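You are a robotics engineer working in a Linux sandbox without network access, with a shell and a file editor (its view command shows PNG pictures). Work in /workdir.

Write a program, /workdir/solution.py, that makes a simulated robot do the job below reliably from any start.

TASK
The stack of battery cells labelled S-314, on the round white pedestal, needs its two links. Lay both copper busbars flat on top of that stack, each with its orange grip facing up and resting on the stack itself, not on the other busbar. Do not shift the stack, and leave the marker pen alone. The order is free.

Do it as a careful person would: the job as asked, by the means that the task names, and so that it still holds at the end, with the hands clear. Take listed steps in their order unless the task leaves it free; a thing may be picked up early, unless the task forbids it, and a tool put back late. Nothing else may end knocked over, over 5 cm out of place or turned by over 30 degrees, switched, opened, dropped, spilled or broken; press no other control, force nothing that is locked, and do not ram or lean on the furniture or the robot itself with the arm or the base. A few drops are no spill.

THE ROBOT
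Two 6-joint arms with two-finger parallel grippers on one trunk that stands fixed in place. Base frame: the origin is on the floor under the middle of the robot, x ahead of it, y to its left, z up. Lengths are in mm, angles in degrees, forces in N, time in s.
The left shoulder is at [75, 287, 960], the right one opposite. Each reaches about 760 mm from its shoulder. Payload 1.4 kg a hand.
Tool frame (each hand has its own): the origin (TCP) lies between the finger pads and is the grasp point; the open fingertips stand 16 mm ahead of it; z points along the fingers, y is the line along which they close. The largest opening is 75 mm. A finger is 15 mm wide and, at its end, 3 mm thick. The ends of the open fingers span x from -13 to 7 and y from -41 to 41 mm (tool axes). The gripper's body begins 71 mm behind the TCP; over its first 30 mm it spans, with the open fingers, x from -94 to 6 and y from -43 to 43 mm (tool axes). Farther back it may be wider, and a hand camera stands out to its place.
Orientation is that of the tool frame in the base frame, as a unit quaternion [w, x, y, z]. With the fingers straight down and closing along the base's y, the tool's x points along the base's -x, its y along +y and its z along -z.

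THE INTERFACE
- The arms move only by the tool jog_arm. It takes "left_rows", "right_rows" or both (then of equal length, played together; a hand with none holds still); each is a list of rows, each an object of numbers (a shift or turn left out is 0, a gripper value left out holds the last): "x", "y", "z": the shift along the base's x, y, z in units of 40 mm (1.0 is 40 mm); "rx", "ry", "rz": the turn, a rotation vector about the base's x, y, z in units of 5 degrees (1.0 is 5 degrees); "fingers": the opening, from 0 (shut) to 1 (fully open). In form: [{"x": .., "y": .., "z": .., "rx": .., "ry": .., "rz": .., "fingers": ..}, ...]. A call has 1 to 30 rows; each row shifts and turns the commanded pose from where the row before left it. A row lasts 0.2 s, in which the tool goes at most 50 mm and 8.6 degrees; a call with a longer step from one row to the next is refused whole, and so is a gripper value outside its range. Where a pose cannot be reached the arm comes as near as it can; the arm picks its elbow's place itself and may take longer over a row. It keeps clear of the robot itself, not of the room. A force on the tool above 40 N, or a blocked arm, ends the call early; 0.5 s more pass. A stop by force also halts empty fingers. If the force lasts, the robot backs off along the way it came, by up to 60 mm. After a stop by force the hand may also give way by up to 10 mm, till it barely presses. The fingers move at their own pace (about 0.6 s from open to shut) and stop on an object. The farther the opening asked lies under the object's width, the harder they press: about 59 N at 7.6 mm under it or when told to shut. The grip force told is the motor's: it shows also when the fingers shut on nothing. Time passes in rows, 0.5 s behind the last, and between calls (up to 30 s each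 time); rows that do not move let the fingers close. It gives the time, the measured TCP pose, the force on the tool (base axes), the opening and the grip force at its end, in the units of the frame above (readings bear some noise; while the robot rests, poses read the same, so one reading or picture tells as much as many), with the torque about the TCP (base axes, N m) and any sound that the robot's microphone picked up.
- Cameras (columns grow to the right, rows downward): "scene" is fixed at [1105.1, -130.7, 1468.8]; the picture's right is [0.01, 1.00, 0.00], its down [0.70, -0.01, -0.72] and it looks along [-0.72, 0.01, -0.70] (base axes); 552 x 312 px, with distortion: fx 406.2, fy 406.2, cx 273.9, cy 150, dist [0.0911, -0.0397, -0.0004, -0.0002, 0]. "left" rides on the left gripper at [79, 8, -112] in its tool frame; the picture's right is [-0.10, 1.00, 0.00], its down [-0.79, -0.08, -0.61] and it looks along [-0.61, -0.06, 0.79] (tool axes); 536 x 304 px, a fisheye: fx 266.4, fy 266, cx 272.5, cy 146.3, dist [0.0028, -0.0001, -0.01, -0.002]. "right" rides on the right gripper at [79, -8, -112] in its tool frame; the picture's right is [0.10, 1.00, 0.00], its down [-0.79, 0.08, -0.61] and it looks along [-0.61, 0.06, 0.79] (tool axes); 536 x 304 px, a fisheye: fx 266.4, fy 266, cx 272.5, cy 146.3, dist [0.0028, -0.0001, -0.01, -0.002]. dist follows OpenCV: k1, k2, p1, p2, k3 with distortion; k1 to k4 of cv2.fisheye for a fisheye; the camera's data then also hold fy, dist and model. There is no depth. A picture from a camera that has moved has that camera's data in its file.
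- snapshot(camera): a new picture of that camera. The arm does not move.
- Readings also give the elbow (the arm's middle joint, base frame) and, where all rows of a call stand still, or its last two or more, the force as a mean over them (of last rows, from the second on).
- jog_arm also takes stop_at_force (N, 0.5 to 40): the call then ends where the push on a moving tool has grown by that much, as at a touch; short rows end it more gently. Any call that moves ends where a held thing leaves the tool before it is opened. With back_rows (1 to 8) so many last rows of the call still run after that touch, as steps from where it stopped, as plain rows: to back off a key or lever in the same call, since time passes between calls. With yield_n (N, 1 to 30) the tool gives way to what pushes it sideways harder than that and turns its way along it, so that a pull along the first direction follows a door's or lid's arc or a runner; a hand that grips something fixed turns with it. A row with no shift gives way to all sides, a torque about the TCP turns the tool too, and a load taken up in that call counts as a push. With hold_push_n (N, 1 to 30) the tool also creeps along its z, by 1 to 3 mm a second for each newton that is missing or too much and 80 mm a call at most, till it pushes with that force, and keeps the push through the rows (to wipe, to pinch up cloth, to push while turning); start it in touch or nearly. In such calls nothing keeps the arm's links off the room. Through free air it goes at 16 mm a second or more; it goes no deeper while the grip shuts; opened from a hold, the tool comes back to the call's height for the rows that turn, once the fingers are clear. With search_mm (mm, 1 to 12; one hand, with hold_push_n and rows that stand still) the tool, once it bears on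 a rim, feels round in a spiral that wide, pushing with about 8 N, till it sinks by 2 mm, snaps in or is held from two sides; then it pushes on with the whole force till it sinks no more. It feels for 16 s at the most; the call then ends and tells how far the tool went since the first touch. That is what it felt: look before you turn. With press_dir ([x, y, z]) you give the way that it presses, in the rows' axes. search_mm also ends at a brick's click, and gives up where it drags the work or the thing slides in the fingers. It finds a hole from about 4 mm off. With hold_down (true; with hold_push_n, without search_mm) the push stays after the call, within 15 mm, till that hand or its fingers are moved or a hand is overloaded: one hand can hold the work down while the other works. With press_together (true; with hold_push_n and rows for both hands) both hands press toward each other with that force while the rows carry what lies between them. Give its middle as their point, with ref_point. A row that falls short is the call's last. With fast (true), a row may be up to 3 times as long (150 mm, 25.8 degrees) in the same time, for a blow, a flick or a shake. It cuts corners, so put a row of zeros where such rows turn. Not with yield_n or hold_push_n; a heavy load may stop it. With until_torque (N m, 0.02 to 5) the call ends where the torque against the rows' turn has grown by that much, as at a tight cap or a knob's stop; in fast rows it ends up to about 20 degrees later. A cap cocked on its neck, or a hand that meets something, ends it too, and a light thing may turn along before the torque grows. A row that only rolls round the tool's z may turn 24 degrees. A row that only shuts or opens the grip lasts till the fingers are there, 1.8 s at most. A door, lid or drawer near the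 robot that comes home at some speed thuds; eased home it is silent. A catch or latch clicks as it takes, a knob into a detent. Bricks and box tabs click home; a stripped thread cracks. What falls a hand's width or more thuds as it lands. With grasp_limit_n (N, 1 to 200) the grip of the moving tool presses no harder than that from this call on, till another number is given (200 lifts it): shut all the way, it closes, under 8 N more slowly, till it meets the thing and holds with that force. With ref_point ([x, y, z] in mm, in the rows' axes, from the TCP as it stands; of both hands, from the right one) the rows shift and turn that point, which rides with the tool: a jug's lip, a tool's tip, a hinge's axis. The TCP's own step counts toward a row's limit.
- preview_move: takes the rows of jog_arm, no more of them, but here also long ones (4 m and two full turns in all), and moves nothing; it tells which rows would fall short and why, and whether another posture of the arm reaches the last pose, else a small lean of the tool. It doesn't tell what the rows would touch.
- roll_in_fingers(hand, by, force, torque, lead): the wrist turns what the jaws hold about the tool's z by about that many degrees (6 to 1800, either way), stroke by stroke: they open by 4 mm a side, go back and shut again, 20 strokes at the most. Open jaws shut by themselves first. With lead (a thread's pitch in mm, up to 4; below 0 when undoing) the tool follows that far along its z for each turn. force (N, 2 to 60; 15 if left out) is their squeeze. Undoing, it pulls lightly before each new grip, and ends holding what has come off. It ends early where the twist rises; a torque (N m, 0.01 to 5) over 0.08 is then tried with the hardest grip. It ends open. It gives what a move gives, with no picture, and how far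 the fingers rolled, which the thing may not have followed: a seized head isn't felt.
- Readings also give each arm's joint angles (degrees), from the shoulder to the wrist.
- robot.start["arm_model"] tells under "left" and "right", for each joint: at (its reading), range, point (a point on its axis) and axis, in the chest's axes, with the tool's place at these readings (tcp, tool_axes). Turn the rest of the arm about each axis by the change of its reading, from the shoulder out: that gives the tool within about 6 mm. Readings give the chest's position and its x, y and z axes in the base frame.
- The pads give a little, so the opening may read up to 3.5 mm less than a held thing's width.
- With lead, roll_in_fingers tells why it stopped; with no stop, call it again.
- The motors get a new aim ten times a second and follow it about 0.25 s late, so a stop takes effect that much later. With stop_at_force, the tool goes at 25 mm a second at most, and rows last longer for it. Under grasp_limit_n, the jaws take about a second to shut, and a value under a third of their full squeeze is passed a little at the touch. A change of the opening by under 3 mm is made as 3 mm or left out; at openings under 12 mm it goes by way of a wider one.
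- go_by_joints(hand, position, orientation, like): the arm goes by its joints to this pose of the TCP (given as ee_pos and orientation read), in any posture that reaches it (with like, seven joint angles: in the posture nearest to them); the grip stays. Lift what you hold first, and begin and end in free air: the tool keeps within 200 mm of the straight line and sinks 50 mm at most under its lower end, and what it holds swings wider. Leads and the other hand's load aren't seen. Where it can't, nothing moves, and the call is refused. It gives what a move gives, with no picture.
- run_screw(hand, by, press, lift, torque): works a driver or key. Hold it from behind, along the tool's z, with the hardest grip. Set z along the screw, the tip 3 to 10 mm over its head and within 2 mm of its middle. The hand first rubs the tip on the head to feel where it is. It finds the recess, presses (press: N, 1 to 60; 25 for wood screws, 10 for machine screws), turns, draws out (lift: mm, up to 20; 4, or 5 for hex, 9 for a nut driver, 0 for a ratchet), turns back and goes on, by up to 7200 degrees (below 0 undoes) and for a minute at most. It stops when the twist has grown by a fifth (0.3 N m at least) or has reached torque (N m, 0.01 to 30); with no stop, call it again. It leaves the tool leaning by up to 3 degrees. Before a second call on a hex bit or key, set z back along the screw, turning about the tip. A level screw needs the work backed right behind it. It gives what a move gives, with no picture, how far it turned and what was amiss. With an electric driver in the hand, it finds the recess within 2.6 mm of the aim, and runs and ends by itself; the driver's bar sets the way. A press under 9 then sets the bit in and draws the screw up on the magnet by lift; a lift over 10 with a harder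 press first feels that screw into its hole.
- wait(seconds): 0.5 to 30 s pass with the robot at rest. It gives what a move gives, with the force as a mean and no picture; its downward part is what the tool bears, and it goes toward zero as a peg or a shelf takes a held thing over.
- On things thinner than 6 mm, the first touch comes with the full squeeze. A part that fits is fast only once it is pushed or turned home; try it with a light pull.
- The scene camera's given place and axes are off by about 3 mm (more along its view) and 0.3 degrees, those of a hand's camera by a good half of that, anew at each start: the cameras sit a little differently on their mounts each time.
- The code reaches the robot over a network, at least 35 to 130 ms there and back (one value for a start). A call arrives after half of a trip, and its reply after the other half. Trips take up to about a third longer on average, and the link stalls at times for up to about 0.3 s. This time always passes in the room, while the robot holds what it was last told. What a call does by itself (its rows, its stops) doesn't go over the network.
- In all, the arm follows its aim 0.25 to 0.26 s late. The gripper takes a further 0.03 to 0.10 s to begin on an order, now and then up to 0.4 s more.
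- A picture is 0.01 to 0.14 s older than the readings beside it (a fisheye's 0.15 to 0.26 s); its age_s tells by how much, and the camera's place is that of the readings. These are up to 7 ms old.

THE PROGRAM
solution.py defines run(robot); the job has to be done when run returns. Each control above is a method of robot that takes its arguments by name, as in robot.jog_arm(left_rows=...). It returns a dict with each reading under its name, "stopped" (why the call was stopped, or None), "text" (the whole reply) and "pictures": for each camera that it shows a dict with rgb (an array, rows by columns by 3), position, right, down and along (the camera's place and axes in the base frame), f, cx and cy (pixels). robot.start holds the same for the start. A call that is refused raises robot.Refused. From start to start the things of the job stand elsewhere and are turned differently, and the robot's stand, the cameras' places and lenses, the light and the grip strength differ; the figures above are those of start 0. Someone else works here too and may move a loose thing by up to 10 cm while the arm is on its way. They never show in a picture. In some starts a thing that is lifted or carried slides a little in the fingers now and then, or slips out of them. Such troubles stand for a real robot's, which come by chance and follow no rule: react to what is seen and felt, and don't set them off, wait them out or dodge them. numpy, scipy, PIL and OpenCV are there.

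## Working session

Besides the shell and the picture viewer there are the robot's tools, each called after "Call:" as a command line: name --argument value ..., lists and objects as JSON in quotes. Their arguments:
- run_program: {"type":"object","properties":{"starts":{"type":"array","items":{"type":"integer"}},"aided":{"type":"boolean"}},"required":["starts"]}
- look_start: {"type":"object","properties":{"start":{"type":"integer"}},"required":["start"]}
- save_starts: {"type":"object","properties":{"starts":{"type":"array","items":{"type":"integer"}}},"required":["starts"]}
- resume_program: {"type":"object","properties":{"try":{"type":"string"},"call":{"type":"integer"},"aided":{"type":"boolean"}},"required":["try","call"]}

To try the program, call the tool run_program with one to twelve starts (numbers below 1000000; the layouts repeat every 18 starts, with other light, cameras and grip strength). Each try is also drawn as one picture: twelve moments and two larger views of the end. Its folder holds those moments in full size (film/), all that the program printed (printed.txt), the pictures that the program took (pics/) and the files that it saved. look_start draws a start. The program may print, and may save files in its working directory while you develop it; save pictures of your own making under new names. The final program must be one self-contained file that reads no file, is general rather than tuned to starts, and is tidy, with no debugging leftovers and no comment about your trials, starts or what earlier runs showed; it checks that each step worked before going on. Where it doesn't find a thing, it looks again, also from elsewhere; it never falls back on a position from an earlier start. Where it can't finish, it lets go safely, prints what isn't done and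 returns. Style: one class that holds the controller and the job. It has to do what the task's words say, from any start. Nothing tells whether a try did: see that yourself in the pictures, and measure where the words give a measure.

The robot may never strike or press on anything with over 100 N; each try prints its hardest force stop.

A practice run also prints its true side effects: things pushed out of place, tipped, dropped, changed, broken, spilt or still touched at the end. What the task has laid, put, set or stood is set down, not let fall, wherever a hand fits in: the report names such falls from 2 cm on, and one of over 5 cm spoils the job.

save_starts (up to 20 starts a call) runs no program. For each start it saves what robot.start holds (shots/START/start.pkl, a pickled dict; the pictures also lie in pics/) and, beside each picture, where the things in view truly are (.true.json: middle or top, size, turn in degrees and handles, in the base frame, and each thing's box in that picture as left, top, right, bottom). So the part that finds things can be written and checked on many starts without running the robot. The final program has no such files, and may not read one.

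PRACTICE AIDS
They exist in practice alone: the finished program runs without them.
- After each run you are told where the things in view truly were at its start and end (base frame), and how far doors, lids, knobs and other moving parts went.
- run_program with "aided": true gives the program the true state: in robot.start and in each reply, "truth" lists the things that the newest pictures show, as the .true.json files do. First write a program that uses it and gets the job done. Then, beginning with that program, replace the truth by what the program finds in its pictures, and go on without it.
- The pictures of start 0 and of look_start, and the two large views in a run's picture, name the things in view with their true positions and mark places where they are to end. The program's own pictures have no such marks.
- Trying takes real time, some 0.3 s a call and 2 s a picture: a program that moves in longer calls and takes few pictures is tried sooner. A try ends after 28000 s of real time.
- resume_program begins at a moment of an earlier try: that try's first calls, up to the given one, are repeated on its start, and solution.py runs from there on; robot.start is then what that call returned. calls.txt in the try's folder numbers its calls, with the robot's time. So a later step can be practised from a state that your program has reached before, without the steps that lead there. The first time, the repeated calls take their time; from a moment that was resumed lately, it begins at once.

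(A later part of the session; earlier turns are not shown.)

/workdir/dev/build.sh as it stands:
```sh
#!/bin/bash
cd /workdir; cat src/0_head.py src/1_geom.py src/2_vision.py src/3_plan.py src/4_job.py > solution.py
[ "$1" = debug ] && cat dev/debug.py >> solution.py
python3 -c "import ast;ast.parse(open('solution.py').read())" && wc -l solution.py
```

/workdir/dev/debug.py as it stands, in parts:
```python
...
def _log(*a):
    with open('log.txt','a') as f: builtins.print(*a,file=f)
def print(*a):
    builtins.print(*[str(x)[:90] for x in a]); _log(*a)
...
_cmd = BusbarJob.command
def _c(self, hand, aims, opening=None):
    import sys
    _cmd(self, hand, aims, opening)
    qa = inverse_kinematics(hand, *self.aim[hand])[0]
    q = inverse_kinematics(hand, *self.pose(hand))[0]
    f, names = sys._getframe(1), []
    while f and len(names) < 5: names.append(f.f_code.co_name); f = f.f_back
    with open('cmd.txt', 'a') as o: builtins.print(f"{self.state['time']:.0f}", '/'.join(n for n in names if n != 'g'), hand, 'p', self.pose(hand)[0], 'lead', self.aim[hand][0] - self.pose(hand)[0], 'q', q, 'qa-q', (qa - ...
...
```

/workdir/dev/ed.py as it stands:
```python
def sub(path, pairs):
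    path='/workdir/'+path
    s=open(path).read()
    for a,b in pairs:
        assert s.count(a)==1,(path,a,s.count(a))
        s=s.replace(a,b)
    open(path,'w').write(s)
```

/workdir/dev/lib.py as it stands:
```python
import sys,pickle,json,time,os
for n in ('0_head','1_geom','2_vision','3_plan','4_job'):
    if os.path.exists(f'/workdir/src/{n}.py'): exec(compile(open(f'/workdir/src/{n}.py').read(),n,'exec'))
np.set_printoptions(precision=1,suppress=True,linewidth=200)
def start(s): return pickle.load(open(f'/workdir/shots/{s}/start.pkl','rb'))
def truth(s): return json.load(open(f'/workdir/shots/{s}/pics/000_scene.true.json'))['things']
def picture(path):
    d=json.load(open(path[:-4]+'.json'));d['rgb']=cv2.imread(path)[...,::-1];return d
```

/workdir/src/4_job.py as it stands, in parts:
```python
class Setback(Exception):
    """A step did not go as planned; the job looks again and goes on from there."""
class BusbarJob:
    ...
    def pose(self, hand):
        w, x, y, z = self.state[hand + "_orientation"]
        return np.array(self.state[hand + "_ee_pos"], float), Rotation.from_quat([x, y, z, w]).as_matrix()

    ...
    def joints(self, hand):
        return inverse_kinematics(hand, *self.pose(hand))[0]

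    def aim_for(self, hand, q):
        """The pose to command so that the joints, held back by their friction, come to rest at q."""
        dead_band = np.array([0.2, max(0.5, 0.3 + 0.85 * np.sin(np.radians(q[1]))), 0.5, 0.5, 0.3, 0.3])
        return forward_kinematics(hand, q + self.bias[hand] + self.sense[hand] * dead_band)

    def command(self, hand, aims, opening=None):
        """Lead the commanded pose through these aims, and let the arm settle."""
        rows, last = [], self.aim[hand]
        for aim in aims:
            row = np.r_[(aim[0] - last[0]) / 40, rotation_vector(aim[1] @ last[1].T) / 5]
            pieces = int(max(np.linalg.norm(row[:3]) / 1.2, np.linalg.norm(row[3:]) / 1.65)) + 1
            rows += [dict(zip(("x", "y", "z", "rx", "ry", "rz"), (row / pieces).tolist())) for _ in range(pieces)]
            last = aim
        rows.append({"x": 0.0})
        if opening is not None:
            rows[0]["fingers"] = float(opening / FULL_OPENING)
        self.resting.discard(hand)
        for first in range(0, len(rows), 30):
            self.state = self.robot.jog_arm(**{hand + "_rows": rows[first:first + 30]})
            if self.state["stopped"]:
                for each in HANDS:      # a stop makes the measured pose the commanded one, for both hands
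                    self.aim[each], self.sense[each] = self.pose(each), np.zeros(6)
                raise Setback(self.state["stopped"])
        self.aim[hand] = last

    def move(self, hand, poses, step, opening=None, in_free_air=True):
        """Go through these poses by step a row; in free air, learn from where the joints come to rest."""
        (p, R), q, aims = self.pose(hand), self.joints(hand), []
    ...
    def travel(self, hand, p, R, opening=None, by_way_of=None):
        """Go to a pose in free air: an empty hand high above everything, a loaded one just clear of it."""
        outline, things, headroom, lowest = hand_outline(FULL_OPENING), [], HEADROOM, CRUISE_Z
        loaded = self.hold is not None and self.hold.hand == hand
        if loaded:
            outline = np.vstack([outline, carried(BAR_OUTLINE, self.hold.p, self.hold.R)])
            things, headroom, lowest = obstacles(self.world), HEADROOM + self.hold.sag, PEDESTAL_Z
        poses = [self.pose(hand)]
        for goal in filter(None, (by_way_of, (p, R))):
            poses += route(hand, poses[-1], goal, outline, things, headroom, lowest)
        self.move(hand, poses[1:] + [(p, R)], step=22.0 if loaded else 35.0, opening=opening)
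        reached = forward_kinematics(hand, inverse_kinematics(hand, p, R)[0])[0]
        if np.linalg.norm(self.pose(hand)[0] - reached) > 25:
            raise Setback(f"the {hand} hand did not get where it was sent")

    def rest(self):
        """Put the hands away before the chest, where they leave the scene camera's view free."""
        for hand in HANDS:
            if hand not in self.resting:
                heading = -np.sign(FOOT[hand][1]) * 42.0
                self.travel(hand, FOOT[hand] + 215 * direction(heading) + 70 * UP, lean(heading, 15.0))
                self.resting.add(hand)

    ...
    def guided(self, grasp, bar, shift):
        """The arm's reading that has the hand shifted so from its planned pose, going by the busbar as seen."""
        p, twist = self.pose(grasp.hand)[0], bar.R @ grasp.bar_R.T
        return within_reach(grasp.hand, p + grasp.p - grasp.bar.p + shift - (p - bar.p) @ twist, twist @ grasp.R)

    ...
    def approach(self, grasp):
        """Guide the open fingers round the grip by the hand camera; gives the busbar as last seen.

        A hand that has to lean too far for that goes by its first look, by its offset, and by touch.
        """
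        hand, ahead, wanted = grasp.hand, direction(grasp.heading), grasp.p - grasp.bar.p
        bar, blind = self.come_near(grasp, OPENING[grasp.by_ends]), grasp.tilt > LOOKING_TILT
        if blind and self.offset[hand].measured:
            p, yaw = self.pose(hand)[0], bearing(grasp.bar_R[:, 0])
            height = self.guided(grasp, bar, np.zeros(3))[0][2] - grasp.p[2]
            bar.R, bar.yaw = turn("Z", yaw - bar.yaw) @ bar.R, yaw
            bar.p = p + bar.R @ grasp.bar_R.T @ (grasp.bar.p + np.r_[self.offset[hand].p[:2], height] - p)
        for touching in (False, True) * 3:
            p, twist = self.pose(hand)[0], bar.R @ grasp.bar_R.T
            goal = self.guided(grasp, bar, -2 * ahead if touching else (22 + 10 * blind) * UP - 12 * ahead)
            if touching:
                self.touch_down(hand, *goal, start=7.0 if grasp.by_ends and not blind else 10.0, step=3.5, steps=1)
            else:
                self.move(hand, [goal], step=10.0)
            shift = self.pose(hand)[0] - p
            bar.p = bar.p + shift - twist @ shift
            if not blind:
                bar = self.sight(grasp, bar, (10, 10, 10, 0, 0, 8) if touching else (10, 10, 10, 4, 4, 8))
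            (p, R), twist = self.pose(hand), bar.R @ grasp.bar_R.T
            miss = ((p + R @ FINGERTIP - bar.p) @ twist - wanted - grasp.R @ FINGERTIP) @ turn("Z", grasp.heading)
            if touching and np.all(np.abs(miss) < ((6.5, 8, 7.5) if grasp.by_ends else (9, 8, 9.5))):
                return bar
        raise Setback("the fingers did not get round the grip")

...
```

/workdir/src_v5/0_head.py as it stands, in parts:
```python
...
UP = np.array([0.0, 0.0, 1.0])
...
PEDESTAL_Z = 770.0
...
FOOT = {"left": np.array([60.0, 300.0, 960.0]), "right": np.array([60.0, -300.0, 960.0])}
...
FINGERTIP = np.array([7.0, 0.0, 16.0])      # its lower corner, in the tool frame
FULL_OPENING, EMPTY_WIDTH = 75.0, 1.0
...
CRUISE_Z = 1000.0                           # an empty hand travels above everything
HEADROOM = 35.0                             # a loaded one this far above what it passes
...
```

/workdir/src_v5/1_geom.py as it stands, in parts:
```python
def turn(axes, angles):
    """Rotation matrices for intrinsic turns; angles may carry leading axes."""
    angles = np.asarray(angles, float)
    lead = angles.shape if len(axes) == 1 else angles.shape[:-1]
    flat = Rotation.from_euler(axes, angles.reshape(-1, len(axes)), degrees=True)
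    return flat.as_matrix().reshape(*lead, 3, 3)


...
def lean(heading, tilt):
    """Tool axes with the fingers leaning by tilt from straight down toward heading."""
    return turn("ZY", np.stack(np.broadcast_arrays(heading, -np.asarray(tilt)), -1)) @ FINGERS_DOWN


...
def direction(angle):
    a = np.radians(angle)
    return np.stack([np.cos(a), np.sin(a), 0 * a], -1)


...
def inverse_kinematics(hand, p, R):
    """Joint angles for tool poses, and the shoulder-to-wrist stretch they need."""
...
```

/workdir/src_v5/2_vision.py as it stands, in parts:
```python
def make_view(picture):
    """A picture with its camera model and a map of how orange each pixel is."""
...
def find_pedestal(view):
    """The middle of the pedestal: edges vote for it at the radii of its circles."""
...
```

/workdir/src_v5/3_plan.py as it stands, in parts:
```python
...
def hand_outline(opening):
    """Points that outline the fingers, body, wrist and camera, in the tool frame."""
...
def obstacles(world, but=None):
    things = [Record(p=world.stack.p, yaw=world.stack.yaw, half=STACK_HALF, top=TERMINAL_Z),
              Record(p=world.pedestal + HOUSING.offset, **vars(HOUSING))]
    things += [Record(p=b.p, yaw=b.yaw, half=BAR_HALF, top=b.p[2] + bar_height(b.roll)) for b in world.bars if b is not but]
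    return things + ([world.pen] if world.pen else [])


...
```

```bash
cd /workdir && tail -22 runs/035_start168/log.txt | cut -c1-200; tail -14 runs/035_start168/cmd.txt | cut -c1-230; tail -12 runs/035_start168/calls.txt | cut -c1-300
```

```text
110 sight d[13.4 -0.   7.6] E[-3.8  1.8 -0.2] miss[2.2 1.3 0.6] r0 m0.12 str378 [710 -21 868 y-63 t0] [567 142 777 y70 t0]
Setback: stopped in row 5 (left hand): the held thing left the tool; the commanded pose is now the measured one.
120 survey stack [681.6 -32.3] y27 [703.2 -25.5 863.5] y118 r0 m0.07 s1.07 mg11 way[  8.9 -22.2 -33.9] laid=True | [563.1 127.4 770. ] y76 r0 m0.08 s1.08 [710 -21 868 y-63 t0] [574 132 777 y76 t0]
120 choose_grasp left ends=True cost 14 head 346 tilt 45 layer right [710 -21 868 y-63 t0] [574 132 777 y76 t0]
126 sight d[15.4 -1.2  8. ] E[-3.6  2.   2.6] miss[-64.4  -0.5  33.6] r0 m0.05 str326 [710 -21 868 y-63 t0] [574 132 777 y76 t0]
128 sight d[14.3 -1.5  6.6] E[-3.9  2.   2. ] miss[-10.7  -1.7  25.3] r0 m0.05 str383 [710 -21 868 y-63 t0] [574 132 777 y76 t0]
132 touch_down err [ 1.4 -1.   6.3] str389 [710 -21 868 y-63 t0] [574 132 777 y76 t0]
132 sight d[13.  -0.7  7.6] E[-3.9  2.   1.9] miss[ 2.  -0.2  5.9] r0 m0.09 str388 [710 -21 868 y-63 t0] [574 132 777 y76 t0]
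136 check_hold [13.1  1.3 22.1] rot[-3.5  0.1  2.6] w42.8 [710 -21 868 y-63 t0] [570 133 809 y76 t1]
139 check_hold [13.4  1.3 21.5] rot[-3.5 -0.4  2.7] w42.8 [710 -21 868 y-63 t0] [485 116 810 y93 t2]
139 hover [492. 108. 770.] y276 tilt 45 cost 13 err [-3.9  0.6 -2.5] [710 -21 868 y-63 t0] [485 116 810 y93 t2]
147 touch_down err [ 3.8 -3.3 -0.3] str323 [710 -21 868 y-63 t0] [493 111 778 y94 t4]
150 let_go  [710 -21 868 y-63 t0] [492 110 777 y94 t0]
155 survey stack [681.7 -32.2] y27 [703.3 -25.5 863.5] y118 r0 m0.07 s1.07 mg11 way[  8.9 -22.2 -33.9] laid=True | [480.7 104.9 770. ] y93 r0 m0.08 s1.05 [710 -21 868 y-63 t0] [492 110 777 y94 t0]
155 choose_grasp right ends=True cost 4 head 363 tilt 45 layer right [710 -21 868 y-63 t0] [492 110 777 y94 t0]
Setback: the right hand did not get where it was sent.
Setback: the right hand did not get where it was sent.
Setback: the right hand did not get where it was sent.
Setback: the right hand did not get where it was sent.
Setback: the right hand did not get where it was sent.
The hands could not be put away: the right hand did not get where it was sent.
Not done: 1 of the two busbars not seen lying on the stack (the right hand did not get where it was sent).
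143 touch_down/set_down/set_aside/step left p [484.6 108.2 805.2] lead [ 0.2  1.  -4.4] q [-29.2  31.5 116.3  -8.3  21.   28.8] qa-q [ 0.7 -0.1 -0.3] bias [-0.  -0.5  0.3] F [-0.3, 0.1, 2.2] [710 -21 868 y-63 t0] [487 114 782 y94 
144 touch_down/set_down/set_aside/step left p [485.5 107.6 801.8] lead [-0.7  1.6 -5. ] q [-29.2  32.1 116.2  -9.   21.1  28.8] qa-q [ 0.6  0.2 -0.4] bias [-0.  -0.5  0.3] F [-0.2, -0.3, 1.3] [710 -21 868 y-63 t0] [487 113 778 y94
145 touch_down/set_down/set_aside/step left p [487.8 106.6 801.4] lead [-3.   2.6 -8.6] q [-29.2  32.4 116.4 -10.3  20.9  28.8] qa-q [1.  0.1 0.1] bias [-0.  -0.5  0.3] F [0.3, -0.6, 2.1] [710 -21 868 y-63 t0] [490 112 778 y94 t3]
146 touch_down/set_down/set_aside/step left p [489.7 105.4 800.9] lead [ -4.9   3.8 -12.1] q [-29.2  32.7 116.5 -11.3  21.1  28.8] qa-q [1.3 0.2 0.3] bias [-0.  -0.5  0.3] F [-1.3, 0.1, 3.7] [710 -21 868 y-63 t0] [493 110 778 y94 
147 touch_down/set_down/set_aside/step left p [490.  104.7 802. ] lead [ 1.7 -0.4  1. ] q [-29.3  32.7 116.3 -11.1  21.2  28.8] qa-q [ 0.1 -0.3  0.1] bias [-0.  -0.5  0.3] F [-1.4, 0.1, -1.3] [710 -21 868 y-63 t0] [493 111 778 y94
148 let_go/set_aside/step/work left p [489.8 104.4 802. ] lead [ 1.9 -0.1  1. ] q [-29.3  32.6 116.4 -11.2  21.1  28.9] qa-q [ 0.1 -0.4  0.2] bias [-0.  -0.5  0.3] F [-0.7, 1.2, 0.1] [710 -21 868 y-63 t0] [492 110 777 y94 t0]
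150 move/lift/let_go/set_aside left p [492.4 103.6 834. ] lead [ 1.7 -1.6  7.6] q [-29.2  28.2 114.5  -5.3  21.   28.7] qa-q [-0.8 -0.6  1. ] bias [-0.  -0.5  0.3] F [-0.6, 0.3, -2.6] [710 -21 868 y-63 t0] [492 110 777 y94 t0]
155 move/travel/rest/survey left p [ 220.6  155.3 1032.4] lead [-5.3  3.  -1.5] q [-41.8 -15.1 104.9  75.1  -0.2   0.1] qa-q [-0.8  0.9  0.5] bias [-0.  -0.4  0.4] F [1.5, -0.2, 0.2] [710 -21 868 y-63 t0] [492 110 777 y94 t0]
159 move/travel/come_near/approach/take right p [ 397.1   67.3 1001.5] lead [  25.9   34.8 -175.9] q [ 53.9  31.1  65.1  53.1 -28.4 -37.2] qa-q [ 16.7  14.3 -31.3] bias [-0.  -0.2 -0.2] F [-5.5, -9.8, -4.7] [710 -21 868 y-63 t0] [
160 move/travel/rest/survey right p [ 381.6   47.4 1104.1] lead [-162.9 -204.7  -77.6] q [ 53.4  35.6  33.   81.3 -26.1 -34.6] qa-q [-50.9  73.4  -6.8] bias [ 0.5  0.3 -0.7] F [-3.5, -3.6, -3.0] [710 -21 868 y-63 t0] [492 110 777 
161 move/travel/rest/survey right p [ 381.6   48.5 1104.2] lead [-163.  -205.8  -78.2] q [ 53.4  35.6  33.   81.1 -26.  -34.7] qa-q [-51.5  73.9  -7.1] bias [-0.   0.8 -1.2] F [-0.8, -0.9, -0.2] [710 -21 868 y-63 t0] [492 110 777 
162 move/travel/rest/survey right p [ 383.4   50.6 1104. ] lead [-165.7 -208.8  -78.6] q [ 53.4  35.7  33.   80.5 -26.1 -34.8] qa-q [-52.1  74.5  -6.8] bias [-0.5  1.3 -1.5] F [-1.8, -2.1, -1.5] [710 -21 868 y-63 t0] [492 110 777 
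163 move/travel/rest/survey right p [ 383.9   51.4 1103. ] lead [-167.1 -210.3  -76.7] q [ 53.4  35.9  33.   80.4 -26.1 -34.8] qa-q [-52.8  74.6  -6.7] bias [-1.1  1.5 -1.5] F [-1.5, -1.7, -0.3] [710 -21 868 y-63 t0] [492 110 777 
164 move/travel/rest/give_up/work right p [ 384.9   51.7 1102.9] lead [-168.5 -211.   -75.1] q [ 53.4  36.   33.   80.2 -26.4 -35. ] qa-q [-53.3  74.6  -6.5] bias [-1.5  1.5 -1.5] F [-2.1, -1.8, -0.8] [710 -21 868 y-63 t0] [492 11
100 146.2 s jog_arm
101 147.2 s jog_arm
102 148.2 s jog_arm
103 149.8 s jog_arm
104 154.6 s jog_arm
105 154.7 s snapshot
106 159.2 s jog_arm
107 160.4 s jog_arm
108 161.3 s jog_arm
109 162.1 s jog_arm
110 162.9 s jog_arm
111 163.7 s jog_arm
```

```bash
cd /workdir && cut -c1-170 runs/035_start176/log.txt | sed -n 1,62p
```

```text
6 survey stack [ 696.4 -144.9] y54 [538.4 123.  770. ] y119 r0 m0.07 s1.07 | [600.  -55.1 770. ] y56 r0 m0.07 s1.03 [610 -61 777 y-125 t0] [550 115 777 y118 t0]
6 choose_grasp right ends=True cost 2 head 389 tilt 45 layer right [610 -61 777 y-125 t0] [550 115 777 y118 t0]
13 sight d[ 23.6 -10.6 -10.5] E[-3.   6.7  1. ] miss[-73.7  19.4  44.7] r0 m0.05 str434 [610 -61 777 y-125 t0] [550 115 777 y118 t0]
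16 sight d[ 23.5 -13.   -7.6] E[-2.7  7.5  1.4] miss[-8.   2.4 28. ] r0 m0.04 str506 [610 -61 777 y-125 t0] [550 115 777 y118 t0]
20 touch_down err [2.4 2.2 3.9] str503 [610 -61 777 y-125 t0] [553 118 777 y113 t0]
20 sight d[26.4 -7.2 -6.5] E[-2.5  7.5 -2.2] miss[-0.6 -1.9  3.5] r0 m0.06 str501 [610 -61 777 y-125 t0] [553 118 777 y113 t0]
24 check_hold [ 8.8  2.5 21.5] rot[-1.1 -1.9  2. ] w42.9 [610 -61 777 y-125 t0] [549 115 809 y117 t2]
31 check_hold [ 9.8  2.7 19.7] rot[-1.1 -2.5  2.1] w42.9 [610 -61 777 y-125 t0] [710 -143 904 y136 t25]
31 hover [ 709.5 -129.7  861. ] y-41 tilt 70 cost 8 err [-3.7 -3.2 -9.8] [610 -61 777 y-125 t0] [710 -143 904 y136 t25]
41 touch_down err [ 0.6  0.2 -6.5] str483 [610 -61 777 y-125 t0] [715 -141 873 y137 t26]
41 measure_held ok seen 0.83 m0.10 err [-0.4  0.6] 1 [610 -61 777 y-125 t0] [715 -141 873 y137 t26]
   correct 5.4 [-1. -5.] off [19.5 -0.1 -1.5] 1.3 tilt 70.0
49 touch_down err [ 2.9 -0.3  0.8] str487 [610 -61 777 y-125 t0] [718 -138 873 y138 t27]
49 measure_held ok seen 0.81 m0.11 err [-0.1  1. ] 2 [610 -61 777 y-125 t0] [718 -138 873 y138 t27]
   correct 2.1 [ 2.2 -1.6] off [18.1  1.  -0.7] 1.0 tilt 70.0
52 let_go  [610 -61 777 y-125 t0] [720 -137 868 y136 t0]
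60 survey stack [ 696.4 -144.7] y54 [ 712.4 -132.6  863.5] y137 r0 m0.06 s1.15 mg8 way[  6.9 -25.3 -31.6] laid=True | [600.  -55.1 770. ] y56 r0 m0.07 s1.03 [610 -61 777 
60 choose_grasp left ends=True cost 18 head 326 tilt 45 layer right [610 -61 777 y-125 t0] [720 -137 868 y136 t0]
66 sight d[ 14.1 -18.   14.2] E[-0.9 -0.7  2.1] miss[-73.9   8.5  26.7] r0 m0.07 str437 [610 -61 777 y-125 t0] [720 -137 868 y136 t0]
Setback: the busbar is not where it was seen.
81 aligned  [633 -108 777 y-122 t0] [720 -137 868 y136 t0]
85 survey stack [ 696.4 -144.7] y54 [ 712.4 -132.6  863.5] y137 r0 m0.06 s1.15 mg8 way[  6.9 -25.3 -31.7] laid=True | [ 615.4 -111.9  770. ] y62 r0 m0.15 s1.01 [633 -108 
85 choose_grasp right ends=True cost 27 head 332 tilt 45 layer right [633 -108 777 y-122 t0] [720 -137 868 y136 t0]
91 sight d[ 22.9  -4.4 -10.1] E[-3.9  2.4 -0.6] miss[-73.2 -11.3  48.2] r0 m0.16 str453 [633 -108 777 y-122 t0] [720 -137 868 y136 t0]
95 sight d[23.4 -4.2 -6.3] E[-4.4  3.3 -1.7] miss[-9.8  2.4 24.8] r0 m0.20 str505 [633 -108 777 y-122 t0] [720 -137 868 y136 t0]
101 touch_down err [6.9 0.7 5.7] str506 [633 -108 777 y-122 t0] [720 -137 868 y136 t0]
101 sight d[21.6  0.9 -6.5] E[-4.4  3.3 -1.3] miss[9.1 2.4 7.2] r0 m0.36 str506 [633 -108 777 y-122 t0] [720 -137 868 y136 t0]
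103 sight d[22.9 -0.  -6.2] E[-4.4  3.1 -2.1] miss[-15.3  -3.5  20.1] r0 m0.22 str504 [633 -108 777 y-122 t0] [720 -137 868 y136 t0]
108 touch_down err [6.3 4.  3.2] str506 [633 -108 777 y-122 t0] [720 -137 868 y136 t0]
108 sight d[19.9  1.3 -5.3] E[-4.6  2.9  3. ] miss[6.5 8.6 4.3] r0 m0.36 str507 [633 -108 777 y-122 t0] [720 -137 868 y136 t0]
110 sight d[23.4 -3.2 -6. ] E[-4.4  3.6 -2.1] miss[-18.1   0.2  20.3] r0 m0.19 str502 [633 -108 777 y-122 t0] [720 -137 868 y136 t0]
116 touch_down err [4.  1.9 2.6] str506 [633 -108 777 y-122 t0] [720 -137 868 y136 t0]
116 sight d[21.   2.6 -6.3] E[-4.5  3.3  3.7] miss[6.8 1.1 4.5] r0 m0.35 str507 [633 -108 777 y-122 t0] [720 -137 868 y136 t0]
Setback: the fingers did not get round the grip.
128 aligned  [633 -108 777 y-122 t0] [720 -137 868 y136 t0]
132 survey stack [ 696.4 -144.7] y54 [ 712.4 -132.6  863.5] y137 r0 m0.06 s1.15 mg8 way[  6.8 -25.2 -31.6] laid=True | [ 616.  -112.3  770. ] y62 r0 m0.14 s1.00 [633 -108
132 choose_grasp right ends=True cost 50 head 332 tilt 45 layer right [633 -108 777 y-122 t0] [720 -137 868 y136 t0]
138 sight d[22.  -4.2 -9.8] E[-3.9  2.1 -0.7] miss[-72.7 -10.7  48.2] r0 m0.15 str456 [633 -108 777 y-122 t0] [720 -137 868 y136 t0]
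142 sight d[ 19.9  -5.1 -10.3] E[-5.1  3.8 -2.1] miss[-10.5   5.3  27.8] r0 m0.18 str508 [633 -108 777 y-122 t0] [720 -137 868 y136 t0]
147 touch_down err [9.2 1.  7.2] str507 [633 -108 777 y-122 t0] [720 -137 868 y136 t0]
147 sight d[18.7  3.6 -5.8] E[-5.2  3.6  2.1] miss[13.3  0.4  4. ] r0 m0.38 str507 [633 -108 777 y-122 t0] [720 -137 868 y136 t0]
149 sight d[22.5  0.2 -5.8] E[-4.3  3.8 -1.5] miss[-18.1   0.6  23.1] r0 m0.17 str506 [633 -108 777 y-122 t0] [720 -137 868 y136 t0]
154 touch_down err [8.9 5.6 2.5] str507 [633 -108 777 y-122 t0] [720 -137 868 y136 t0]
154 sight d[18.5  3.3 -5. ] E[-4.6  3.5  6.1] miss[11.4  9.7  4.5] r0 m0.34 str506 [633 -108 777 y-122 t0] [720 -137 868 y136 t0]
156 sight d[23.6 -2.8 -6.3] E[-3.8  3.5 -0.5] miss[-22.5   0.3  18. ] r0 m0.20 str497 [633 -108 777 y-122 t0] [720 -137 868 y136 t0]
162 touch_down err [5.5 1.5 2.7] str504 [634 -108 777 y-122 t0] [720 -137 868 y136 t0]
162 sight d[20.5  0.7 -6.6] E[-4.   3.2  7.9] miss[8.1 2.6 5.1] r0 m0.33 str504 [634 -108 777 y-122 t0] [720 -137 868 y136 t0]
Setback: the fingers did not get round the grip.
174 aligned  [634 -108 777 y-122 t0] [720 -137 868 y136 t0]
178 survey stack [ 696.4 -144.7] y54 [ 712.4 -132.6  863.5] y137 r0 m0.06 s1.15 mg8 way[  6.9 -25.3 -31.7] laid=True | [ 616.3 -112.5  770. ] y62 r0 m0.15 s1.00 [634 -108
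178 choose_grasp right ends=True cost 72 head 332 tilt 45 layer right [634 -108 777 y-122 t0] [720 -137 868 y136 t0]
184 sight d[ 22.3  -4.3 -10.1] E[-4.   2.  -0.6] miss[-74.1 -11.5  48.8] r0 m0.15 str454 [634 -108 777 y-122 t0] [720 -137 868 y136 t0]
188 sight d[ 18.7  -5.7 -11.7] E[-5.3  4.  -1.8] miss[-8.9  6.8 30.8] r0 m0.18 str508 [634 -108 777 y-122 t0] [720 -137 868 y136 t0]
193 touch_down err [5.9 1.3 9. ] str506 [634 -108 777 y-122 t0] [720 -137 868 y136 t0]
193 sight d[19.2  3.4 -5.9] E[-5.3  4.  -0.9] miss[ 9.  -1.2  3.8] r0 m0.37 str505 [634 -108 777 y-122 t0] [720 -137 868 y136 t0]
195 sight d[23.1  0.2 -5.7] E[-4.5  3.3 -2.2] miss[-19.   -2.4  19.7] r0 m0.23 str505 [634 -108 777 y-122 t0] [720 -137 868 y136 t0]
200 touch_down err [7.1 4.1 4. ] str508 [634 -108 777 y-122 t0] [720 -137 868 y136 t0]
200 sight d[23.7  1.3 -5.5] E[-4.6  3.1  2.8] miss[3.9 7.8 6. ] r0 m0.35 str510 [634 -108 777 y-122 t0] [720 -137 868 y136 t0]
204 check_hold [11.5  3.1 20.8] rot[-4.2  7.1  1.2] w42.9 [636 -101 812 y-122 t0] [720 -137 868 y136 t0]
211 check_hold [11.8  3.9 20.9] rot[-4.1  6.3  1.8] w42.9 [689 -164 911 y-44 t18] [720 -137 868 y136 t0]
211 hover [ 683.3 -159.9  861. ] y-41 tilt 66 cost 5 err [-1.4 -0.2  1.2] [689 -164 911 y-44 t18] [720 -137 868 y136 t0]
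218 touch_down err [ 0.7 -1.2 -0.6] str461 [691 -165 874 y-44 t18] [720 -137 868 y136 t0]
```

```bash
cd /workdir && ls runs/035_start168; cat > /tmp/e1.py <<'E'
exec(open('/workdir/dev/ed.py').read())
sub('dev/debug.py',[("""    qa = inverse_kinematics(hand, *self.aim[hand])[0]
""","""    qa = inverse_kinematics(hand, *self.aim[hand])[0]
    if np.linalg.norm(self.aim[hand][0] - self.pose(hand)[0]) > 35: _log('TEXT', self.state['text'][:700].replace('\\n', ' / '))
""")])
E
python3 /tmp/e1.py && dev/build.sh debug; ls runs/035_start168/film
```

```text
calls.txt
cmd.txt
film
film.png
log.txt
pics
printed.txt
solution.py
1389 solution.py
00_0s.png
01_13s.png
02_24s.png
03_36s.png
04_51s.png
05_68s.png
06_77s.png
07_96s.png
08_108s.png
09_120s.png
10_147s.png
11_164s.png
```

Call:
resume_program --try "runs/035_start168" --call 104 --aided true

```text
start 168: the program ran to its end; ended at 167 s after 9 calls; force stops 0; side effects: none; picture: runs/036_start168/film.png
truly, at the start (base frame, mm): copper busbar middle [472.0, -37.0, 777.0], turned -2.0 degrees; cell stack middle [692.0, -27.0, 818.0], turned 27.0 degrees; copper busbar middle [537.0, 59.0, 777.0], turned 85.0 degrees; marker pen middle [643.0, 77.0, 779.0], turned -135.0 degrees
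truly, at the end (base frame, mm): copper busbar middle [710.0, -21.0, 868.0], turned -63.0 degrees; cell stack middle [692.0, -27.0, 818.0], turned 27.0 degrees; copper busbar middle [492.0, 110.0, 777.0], turned 94.0 degrees; marker pen middle [643.0, 77.0, 779.0], turned -135.0 degrees
Setback: the right hand did not get where it was sent.
Setback: the right hand did not get where it was sent.
Setback: the right hand did not get where it was sent.
Setback: the right hand did not get where it was sent.
Setback: the right hand did not get where it was sent.
The hands could not be put away: the right hand did not get where it was sent.
Not done: 1 of the two busbars not seen lying on the stack (the right hand did not get whe
```

```bash
cd /workdir && grep TEXT runs/036_start168/log.txt | cut -c1-760 | head -3; cut -c1-200 runs/036_start168/cmd.txt
```

```text
TEXT time: 162.4 / left_ee_pos: [216.8, 157.4, 1030.0] / left_orientation: [0.123, 0.36, 0.924, -0.047] / left_contact_force: [0.7, -1.8, 0.6] / left_ft_torque: [0.01, 0.04, 0.02] / left_gripper_width: 60.8 / left_grip_force: 0.1 / left_joint angles: [42.4, -16.1, 0.0, 106.2, 74.9, 90.0, -0.3] / left_elbow: [21.0, 336.1, 1213.9] / right_ee_pos: [398.5, 70.6, 999.6] / right_orientation: [0.351, -0.065, 0.934, 0.014] / right_contact_force: [-3.2, -4.8, -2.7] / right_ft_torque: [0.01, 0.02, 0.01] / right_gripper_width: 69.8 / right_grip_force: 0.2 / right_joint angles: [54.2, 32.3, 0.0, 63.6, 53.8, 119.2, 38.1] / right_elbow: [154.0, -170.0, 1182.9] / right hand out of reach, approached as far as the arm can: row 17 (row 17: the arm
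TEXT time: 163.6 / left_ee_pos: [216.8, 157.5, 1029.9] / left_orientation: [0.123, 0.36, 0.924, -0.047] / left_contact_force: [2.4, -1.6, 0.9] / left_ft_torque: [0.03, 0.05, 0.04] / left_gripper_width: 60.8 / left_grip_force: 0.2 / left_joint angles: [42.4, -16.1, 0.0, 106.2, 74.9, 90.0, -0.3] / left_elbow: [21.0, 336.1, 1213.9] / right_ee_pos: [384.0, 52.0, 1099.3] / right_orientation: [0.339, -0.087, 0.936, 0.019] / right_contact_force: [0.0, 1.7, 0.4] / right_ft_torque: [0.03, -0.03, -0.07] / right_gripper_width: 69.8 / right_grip_force: 0.1 / right_joint angles: [53.7, 41.1, 0.0, 23.2, 85.3, 117.0, 35.6] / right_elbow: [174.9, -143.9, 1159.0] / right hand out of reach, approached as far as the arm can: row 3 (row 3: joint 4 a
TEXT time: 164.4 / left_ee_pos: [216.7, 157.5, 1029.9] / left_orientation: [0.123, 0.361, 0.923, -0.047] / left_contact_force: [1.8, -1.3, 2.2] / left_ft_torque: [-0.04, 0.05, 0.0] / left_gripper_width: 60.8 / left_grip_force: 0.1 / left_joint angles: [42.4, -16.1, 0.0, 106.2, 74.9, 90.0, -0.3] / left_elbow: [21.0, 336.1, 1213.9] / right_ee_pos: [384.0, 53.0, 1098.2] / right_orientation: [0.339, -0.088, 0.937, 0.017] / right_contact_force: [-1.7, -1.0, 1.0] / right_ft_torque: [0.01, 0.05, -0.02] / right_gripper_width: 69.8 / right_grip_force: 0.1 / right_joint angles: [53.8, 42.0, 0.0, 21.7, 86.1, 117.1, 35.7] / right_elbow: [176.1, -141.0, 1156.0] / right hand out of reach, approached as far as the arm can: row 1 (row 1: joint 4
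156 move/travel/rest/survey left p [ 216.9  157.4 1030.1] lead [ 3.  -1.  -0.5] q [-42.3 -16.1 106.1  74.9   0.   -0.2] qa-q [ 0.2 -0.  -0.6] bias [0. 0. 0.] F [2.2, -3.0, 2.3] [710 -21 868 y-63 t0] [
157 move/travel/rest/survey right p [ 220.1 -155.9 1028.4] lead [-0.8  0.4 -1.3] q [ 42.  -15.3 105.9  74.4   0.1   0.1] qa-q [0.3 0.1 0.1] bias [0. 0. 0.] F [-0.2, 1.7, 1.5] [710 -21 868 y-63 t0] [49
162 move/travel/come_near/approach/take right p [398.5  70.6 999.6] lead [  23.4   30.2 -175.2] q [ 54.2  32.3  63.5  53.8 -29.2 -38.1] qa-q [ 15.5  15.7 -31.5] bias [-0.  -0.1  0.1] F [-3.2, -4.8, -2
164 move/travel/rest/survey right p [ 384.    52.  1099.3] lead [-166.6 -210.4  -73.5] q [ 53.7  36.3  33.   80.3 -26.9 -35.6] qa-q [-51.7  73.5  -5.5] bias [ 0.5  0.4 -0.4] F [0.0, 1.7, 0.4] [710 -21
164 move/travel/rest/survey right p [ 384.    53.  1098.2] lead [-166.7 -211.5  -72.9] q [ 53.8  36.5  33.   80.4 -27.1 -35.6] qa-q [-52.4  74.1  -6.1] bias [-0.   0.9 -0.9] F [-1.7, -1.0, 1.0] [710 -
165 move/travel/rest/survey right p [ 385.7   55.8 1097.6] lead [-168.5 -214.4  -72.8] q [ 53.9  36.8  33.   79.9 -27.4 -35.8] qa-q [-53.2  74.6  -6.1] bias [-0.6  1.5 -1.5] F [-2.3, -2.8, -1.0] [710 
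166 move/travel/rest/survey right p [ 386.7   56.7 1097.5] lead [-169.9 -215.6  -71.1] q [ 53.9  36.8  33.   79.5 -27.4 -36.1] qa-q [-53.8  74.6  -5.8] bias [-1.1  1.5 -1.5] F [0.9, -0.5, 0.4] [710 -2
167 move/travel/rest/give_up/work right p [ 388.3   58.2 1097.7] lead [-171.9 -217.5  -69.9] q [ 53.9  37.   33.   79.1 -27.7 -36.1] qa-q [-54.3  74.6  -5.4] bias [-1.5  1.5 -1.5] F [-1.6, -1.2, -0.3]
```

View /workdir/runs/035_start168/film/11_164s.png

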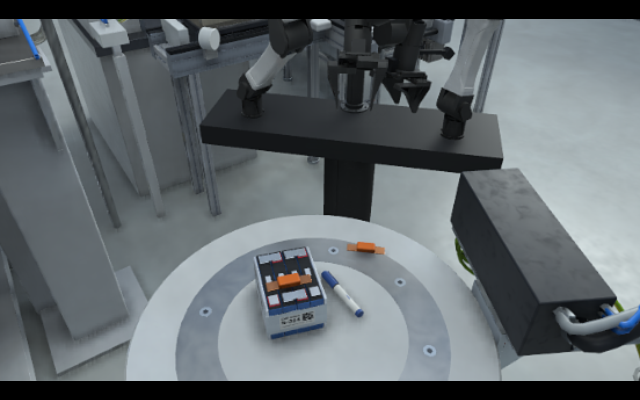

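```bash
cd /workdir && cat > /tmp/e1.py <<'E'
exec(open('/workdir/dev/ed.py').read())
sub('dev/debug.py',[("self.state['text'][:700]","str({k: v for k, v in self.state.items() if k not in ('text', 'pictures', 'truth') and not k.startswith(('left', 'right'))}) + self.state['text'][600:]")])
E
python3 /tmp/e1.py && dev/build.sh debug
```

```text
1389 solution.py
```

Call:
resume_program --try "runs/035_start168" --call 104 --aided true

```text
start 168: the program ran to its end; ended at 167 s after 9 calls; force stops 0; side effects: none; picture: runs/037_start168/film.png
truly, at the start (base frame, mm): copper busbar middle [472.0, -37.0, 777.0], turned -2.0 degrees; cell stack middle [692.0, -27.0, 818.0], turned 27.0 degrees; copper busbar middle [537.0, 59.0, 777.0], turned 85.0 degrees; marker pen middle [643.0, 77.0, 779.0], turned -135.0 degrees
truly, at the end (base frame, mm): copper busbar middle [710.0, -21.0, 868.0], turned -63.0 degrees; cell stack middle [692.0, -27.0, 818.0], turned 27.0 degrees; copper busbar middle [492.0, 110.0, 777.0], turned 94.0 degrees; marker pen middle [643.0, 77.0, 779.0], turned -135.0 degrees
Setback: the right hand did not get where it was sent.
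Setback: the right hand did not get where it was sent.
Setback: the right hand did not get where it was sent.
Setback: the right hand did not get where it was sent.
Setback: the right hand did not get where it was sent.
The hands could not be put away: the right hand did not get where it was sent.
Not done: 1 of the two busbars not seen lying on the stack (the right hand did not get whe
```

```bash
cd /workdir && grep TEXT runs/037_start168/log.txt | cut -c1-1100 | head -3
```

```text
TEXT {'stopped': None, 'time': 162.3, 'chest position': [-0.0, 0.1, 960.0], 'chest axes': [[1.0, 0.0, 0.0], [0.0, 1.0, 0.0], [0.0, 0.0, 1.0]]}0, -169.0, 1182.9] / right hand out of reach, approached as far as the arm can: row 17 (row 17: the arm would meet the other arm; short by 19.0 mm and 3.0 degrees) / right joints allow a turn about the tool's z of: [80.0, 0.0] / chest position: [-0.0, 0.1, 960.0] / chest axes: [[1.0, 0.0, 0.0], [0.0, 1.0, 0.0], [0.0, 0.0, 1.0]]
TEXT {'stopped': None, 'time': 163.5, 'chest position': [-0.0, 0.1, 960.0], 'chest axes': [[1.0, 0.0, 0.0], [0.0, 1.0, 0.0], [0.0, 0.0, 1.0]]}79.9, -137.9, 1152.0] / right hand out of reach, approached as far as the arm can: row 3 (row 3: joint 4 at its end (1 is at the shoulder); short by 27.0 mm and 1.0 degrees) / right joints allow a turn about the tool's z of: [80.0, 0.0] / chest position: [-0.0, 0.1, 960.0] / chest axes: [[1.0, 0.0, 0.0], [0.0, 1.0, 0.0], [0.0, 0.0, 1.0]]
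TEXT {'stopped': None, 'time': 164.3, 'chest position': [-0.0, 0.1, 960.0], 'chest axes': [[1.0, 0.0, 0.0], [0.0, 1.0, 0.0], [0.0, 0.0, 1.0]]}2.2, -135.1, 1148.1] / right hand out of reach, approached as far as the arm can: row 1 (row 1: joint 4 at its end (1 is at the shoulder); short by 46.0 mm and 6.0 degrees) / right joints allow a turn about the tool's z of: [80.0, 0.0] / chest position: [-0.0, 0.1, 960.0] / chest axes: [[1.0, 0.0, 0.0], [0.0, 1.0, 0.0], [0.0, 0.0, 1.0]]
```

```bash
cd /workdir && grep TEXT runs/037_start168/log.txt | grep -o "as far as.*degrees)"; cat > /tmp/t.py <<'E'
exec(open('/workdir/dev/lib.py').read())
import glob
for d in sorted(glob.glob('/workdir/shots/*'),key=lambda d:int(d.split('/')[-1]))[:60]:
    s=int(d.split('/')[-1]); p=start(s)['pictures']['scene']; v=make_view(p)
    print(s,s%18,np.array(p['position']),find_pedestal(v)[:2])
E
python3 /tmp/t.py | sort -k2,2n | head -70
```

```text
as far as the arm can: row 17 (row 17: the arm would meet the other arm; short by 19.0 mm and 3.0 degrees)
as far as the arm can: row 3 (row 3: joint 4 at its end (1 is at the shoulder); short by 27.0 mm and 1.0 degrees)
as far as the arm can: row 1 (row 1: joint 4 at its end (1 is at the shoulder); short by 46.0 mm and 6.0 degrees)
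as far as the arm can: row 1 (row 1: joint 4 at its end (1 is at the shoulder); short by 43.0 mm and 6.0 degrees)
as far as the arm can: row 1 (row 1: joint 4 at its end (1 is at the shoulder); short by 44.0 mm and 6.0 degrees)
as far as the arm can: row 1 (row 1: joint 4 at its end (1 is at the shoulder); short by 45.0 mm and 6.0 degrees)
0 0 [1105.1 -130.7 1468.8] [736.  32.]
18 0 [1017.8 -514.6 1433.2] [744.  28.]
36 0 [1179.   -76.8 1380.6] [740.  40.]
54 0 [ 855.7  528.2 1381.1] [744.  36.]
1 1 [ 884.8  672.3 1924.3] [780.  64.]
19 1 [1030.8  -50.8 1490.1] [776.  72.]
37 1 [ 930.3   -2.2 1655.4] [768.  64.]
55 1 [1024.9  228.7 1446.2] [772.  72.]
2 2 [1040.8  228.3 1415. ] [776.  -8.]
20 2 [ 924.7  210.2 1514.7] [772.   0.]
38 2 [ 836.5 -398.3 1622.8] [780.   4.]
56 2 [ 960.7  414.  1341.8] [776.   0.]
21 3 [ 968.1  254.9 1528.5] [768.   0.]
3 3 [1221.  -216.  1387.9] [764.   4.]
39 3 [1097.  -181.5 1531.1] [780.   4.]
57 3 [1130.2   80.7 1469.9] [764.  -4.]
22 4 [1023.6  -45.1 1614. ] [776.   4.]
4 4 [1161.5  -53.8 1449.6] [776.  -4.]
40 4 [1100.8 -302.3 1476.1] [780.   0.]
58 4 [1051.4  222.7 1477.4] [780.   4.]
23 5 [ 407.7  840.4 1420. ] [732.  96.]
41 5 [1024.6  173.2 1537.4] [740.  96.]
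5 5 [1046.2  239.8 1490.3] [740. 108.]
59 5 [1111.4 -206.4 1442.1] [740. 108.]
24 6 [ 980.6 -192.  1477.2] [744.  40.]
42 6 [1023.1 -334.2 1348.2] [748.  36.]
6 6 [ 910.6  -96.7 1560.2] [740.  40.]
25 7 [1084.9   -4.3 1390.1] [736. 176.]
43 7 [ 997.7  156.1 1461.9] [736. 172.]
7 7 [1106.9 -201.1 1410.9] [744. 176.]
26 8 [ 609.9  566.1 1433.5] [736.  36.]
44 8 [1328.5  235.  1685.5] [744.  32.]
8 8 [1162.1   65.3 1361.2] [736.  36.]
27 9 [ 840.8 -629.1 1341.2] [776.  68.]
45 9 [1026.1 -186.  1506.7] [776.  72.]
9 9 [1109.4 -290.8 1357.8] [784.  72.]
10 10 [1002.4   31.  1536.3] [732.  32.]
28 10 [ 968.6  268.6 1458. ] [736.  36.]
46 10 [ 938.6  380.9 1404.9] [740.  32.]
11 11 [1062.5 -408.  1329.6] [736.  36.]
29 11 [1018.7 -303.  1459.9] [744.  32.]
47 11 [1135.8 -174.7 1352. ] [736.  40.]
12 12 [1072.1 -377.3 1512.3] [740.  28.]
30 12 [1181.4 -221.4 1486.7] [744.  40.]
48 12 [ 682.   581.3 1522.9] [736.  40.]
13 13 [1007.9  465.7 1342.8] [740.  36.]
31 13 [1085.7 -220.3 1451.8] [740.  36.]
49 13 [1151.7 -751.1 1519.8] [728.  40.]
14 14 [1062.8   91.7 1424.1] [808.  40.]
32 14 [1174.1 -395.7 1780. ] [820.  36.]
50 14 [1050.8 -200.9 1448.8] [804.  40.]
15 15 [1080.5  -51.6 1410.9] [740.  36.]
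33 15 [ 906.6 -262.8 1554. ] [744.  32.]
51 15 [ 909.8  153.6 1547.7] [736.  24.]
16 16 [1099.6  132.6 1390.4] [736.  36.]
34 16 [1134.6  -48.9 1336.4] [744.  36.]
52 16 [1062.1  198.8 1478.8] [740.  28.]
17 17 [ 895.2 -277.2 1531. ] [740.  36.]
35 17 [ 957.6  116.6 1499.7] [744.  36.]
53 17 [1026.3   54.9 1451.5] [736.  36.]
```

```bash
cd /workdir && cat > /tmp/e1.py <<'E'
exec(open('/workdir/dev/ed.py').read())
sub('src/4_job.py',[
('''                raise Setback(self.state["stopped"])
''','''                raise Setback(self.state["stopped"])
            if "out of reach" in self.state["text"]:
                self.aim[hand] = self.aim_for(hand, self.joints(hand))
                raise Setback(f"the {hand} arm could not follow")
'''),
('''        outline, things, headroom, lowest = hand_outline(FULL_OPENING), [], HEADROOM, CRUISE_Z
''','''        outline, headroom, lowest = hand_outline(FULL_OPENING), HEADROOM, CRUISE_Z
        things = obstacles(self.world) if self.world.stack else []
'''),
('''            things, headroom, lowest = obstacles(self.world), HEADROOM + self.hold.sag, PEDESTAL_Z
''','''            headroom, lowest = HEADROOM + self.hold.sag, PEDESTAL_Z
'''),
('''        """Put the hands away before the chest, where they leave the scene camera's view free."""
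''','''        """Put each hand away before its shoulder, clear of the other arm and of the scene camera's view."""
'''),
('''                heading = -np.sign(FOOT[hand][1]) * 42.0
                self.travel(hand, FOOT[hand] + 215 * direction(heading) + 70 * UP, lean(heading, 15.0))
''','''                self.travel(hand, FOOT[hand] + (215.0, 0.0, 70.0), lean(0.0, 15.0))
'''),
('''        for touching in (False, True) * 3:
            p, twist = self.pose(hand)[0], bar.R @ grasp.bar_R.T
            goal = self.guided(grasp, bar, -2 * ahead if touching else (22 + 10 * blind) * UP - 12 * ahead)
''','''        allowance = -2 * ahead          # for how far the fingertips slide as they touch down
        for touching in (False, True) * 3:
            p, twist = self.pose(hand)[0], bar.R @ grasp.bar_R.T
            goal = self.guided(grasp, bar, allowance + (0 if touching else (22 + 10 * blind) * UP - 10 * ahead))
'''),
('''            miss = ((p + R @ FINGERTIP - bar.p) @ twist - wanted - grasp.R @ FINGERTIP) @ turn("Z", grasp.heading)
            if touching and np.all(np.abs(miss) < ((6.5, 8, 7.5) if grasp.by_ends else (9, 8, 9.5))):
                return bar
''','''            miss = (p + R @ FINGERTIP - bar.p) @ twist - wanted - grasp.R @ FINGERTIP
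            if touching and np.all(np.abs(miss @ turn("Z", grasp.heading)) < tolerance):
                return bar
            allowance -= 0.6 * touching * np.clip(miss @ ahead, -10, 10) * ahead
'''),
('''        allowance = -2 * ahead ''','''        tolerance = (6.5, 8, 7.5) if grasp.by_ends else (9, 8, 9.5)
        allowance = -2 * ahead '''),
])
sub('dev/debug.py',[("""    _cmd(self, hand, aims, opening)
""","""    try: _cmd(self, hand, aims, opening)
    finally:
        if 'reach' in self.state['text'] or 'short' in self.state['text']: _log('TEXT', [l for l in self.state['text'].splitlines() if 'reach' in l or 'short' in l])
""")])
E
python3 /tmp/e1.py && dev/build.sh debug
```

```text
1397 solution.py
```

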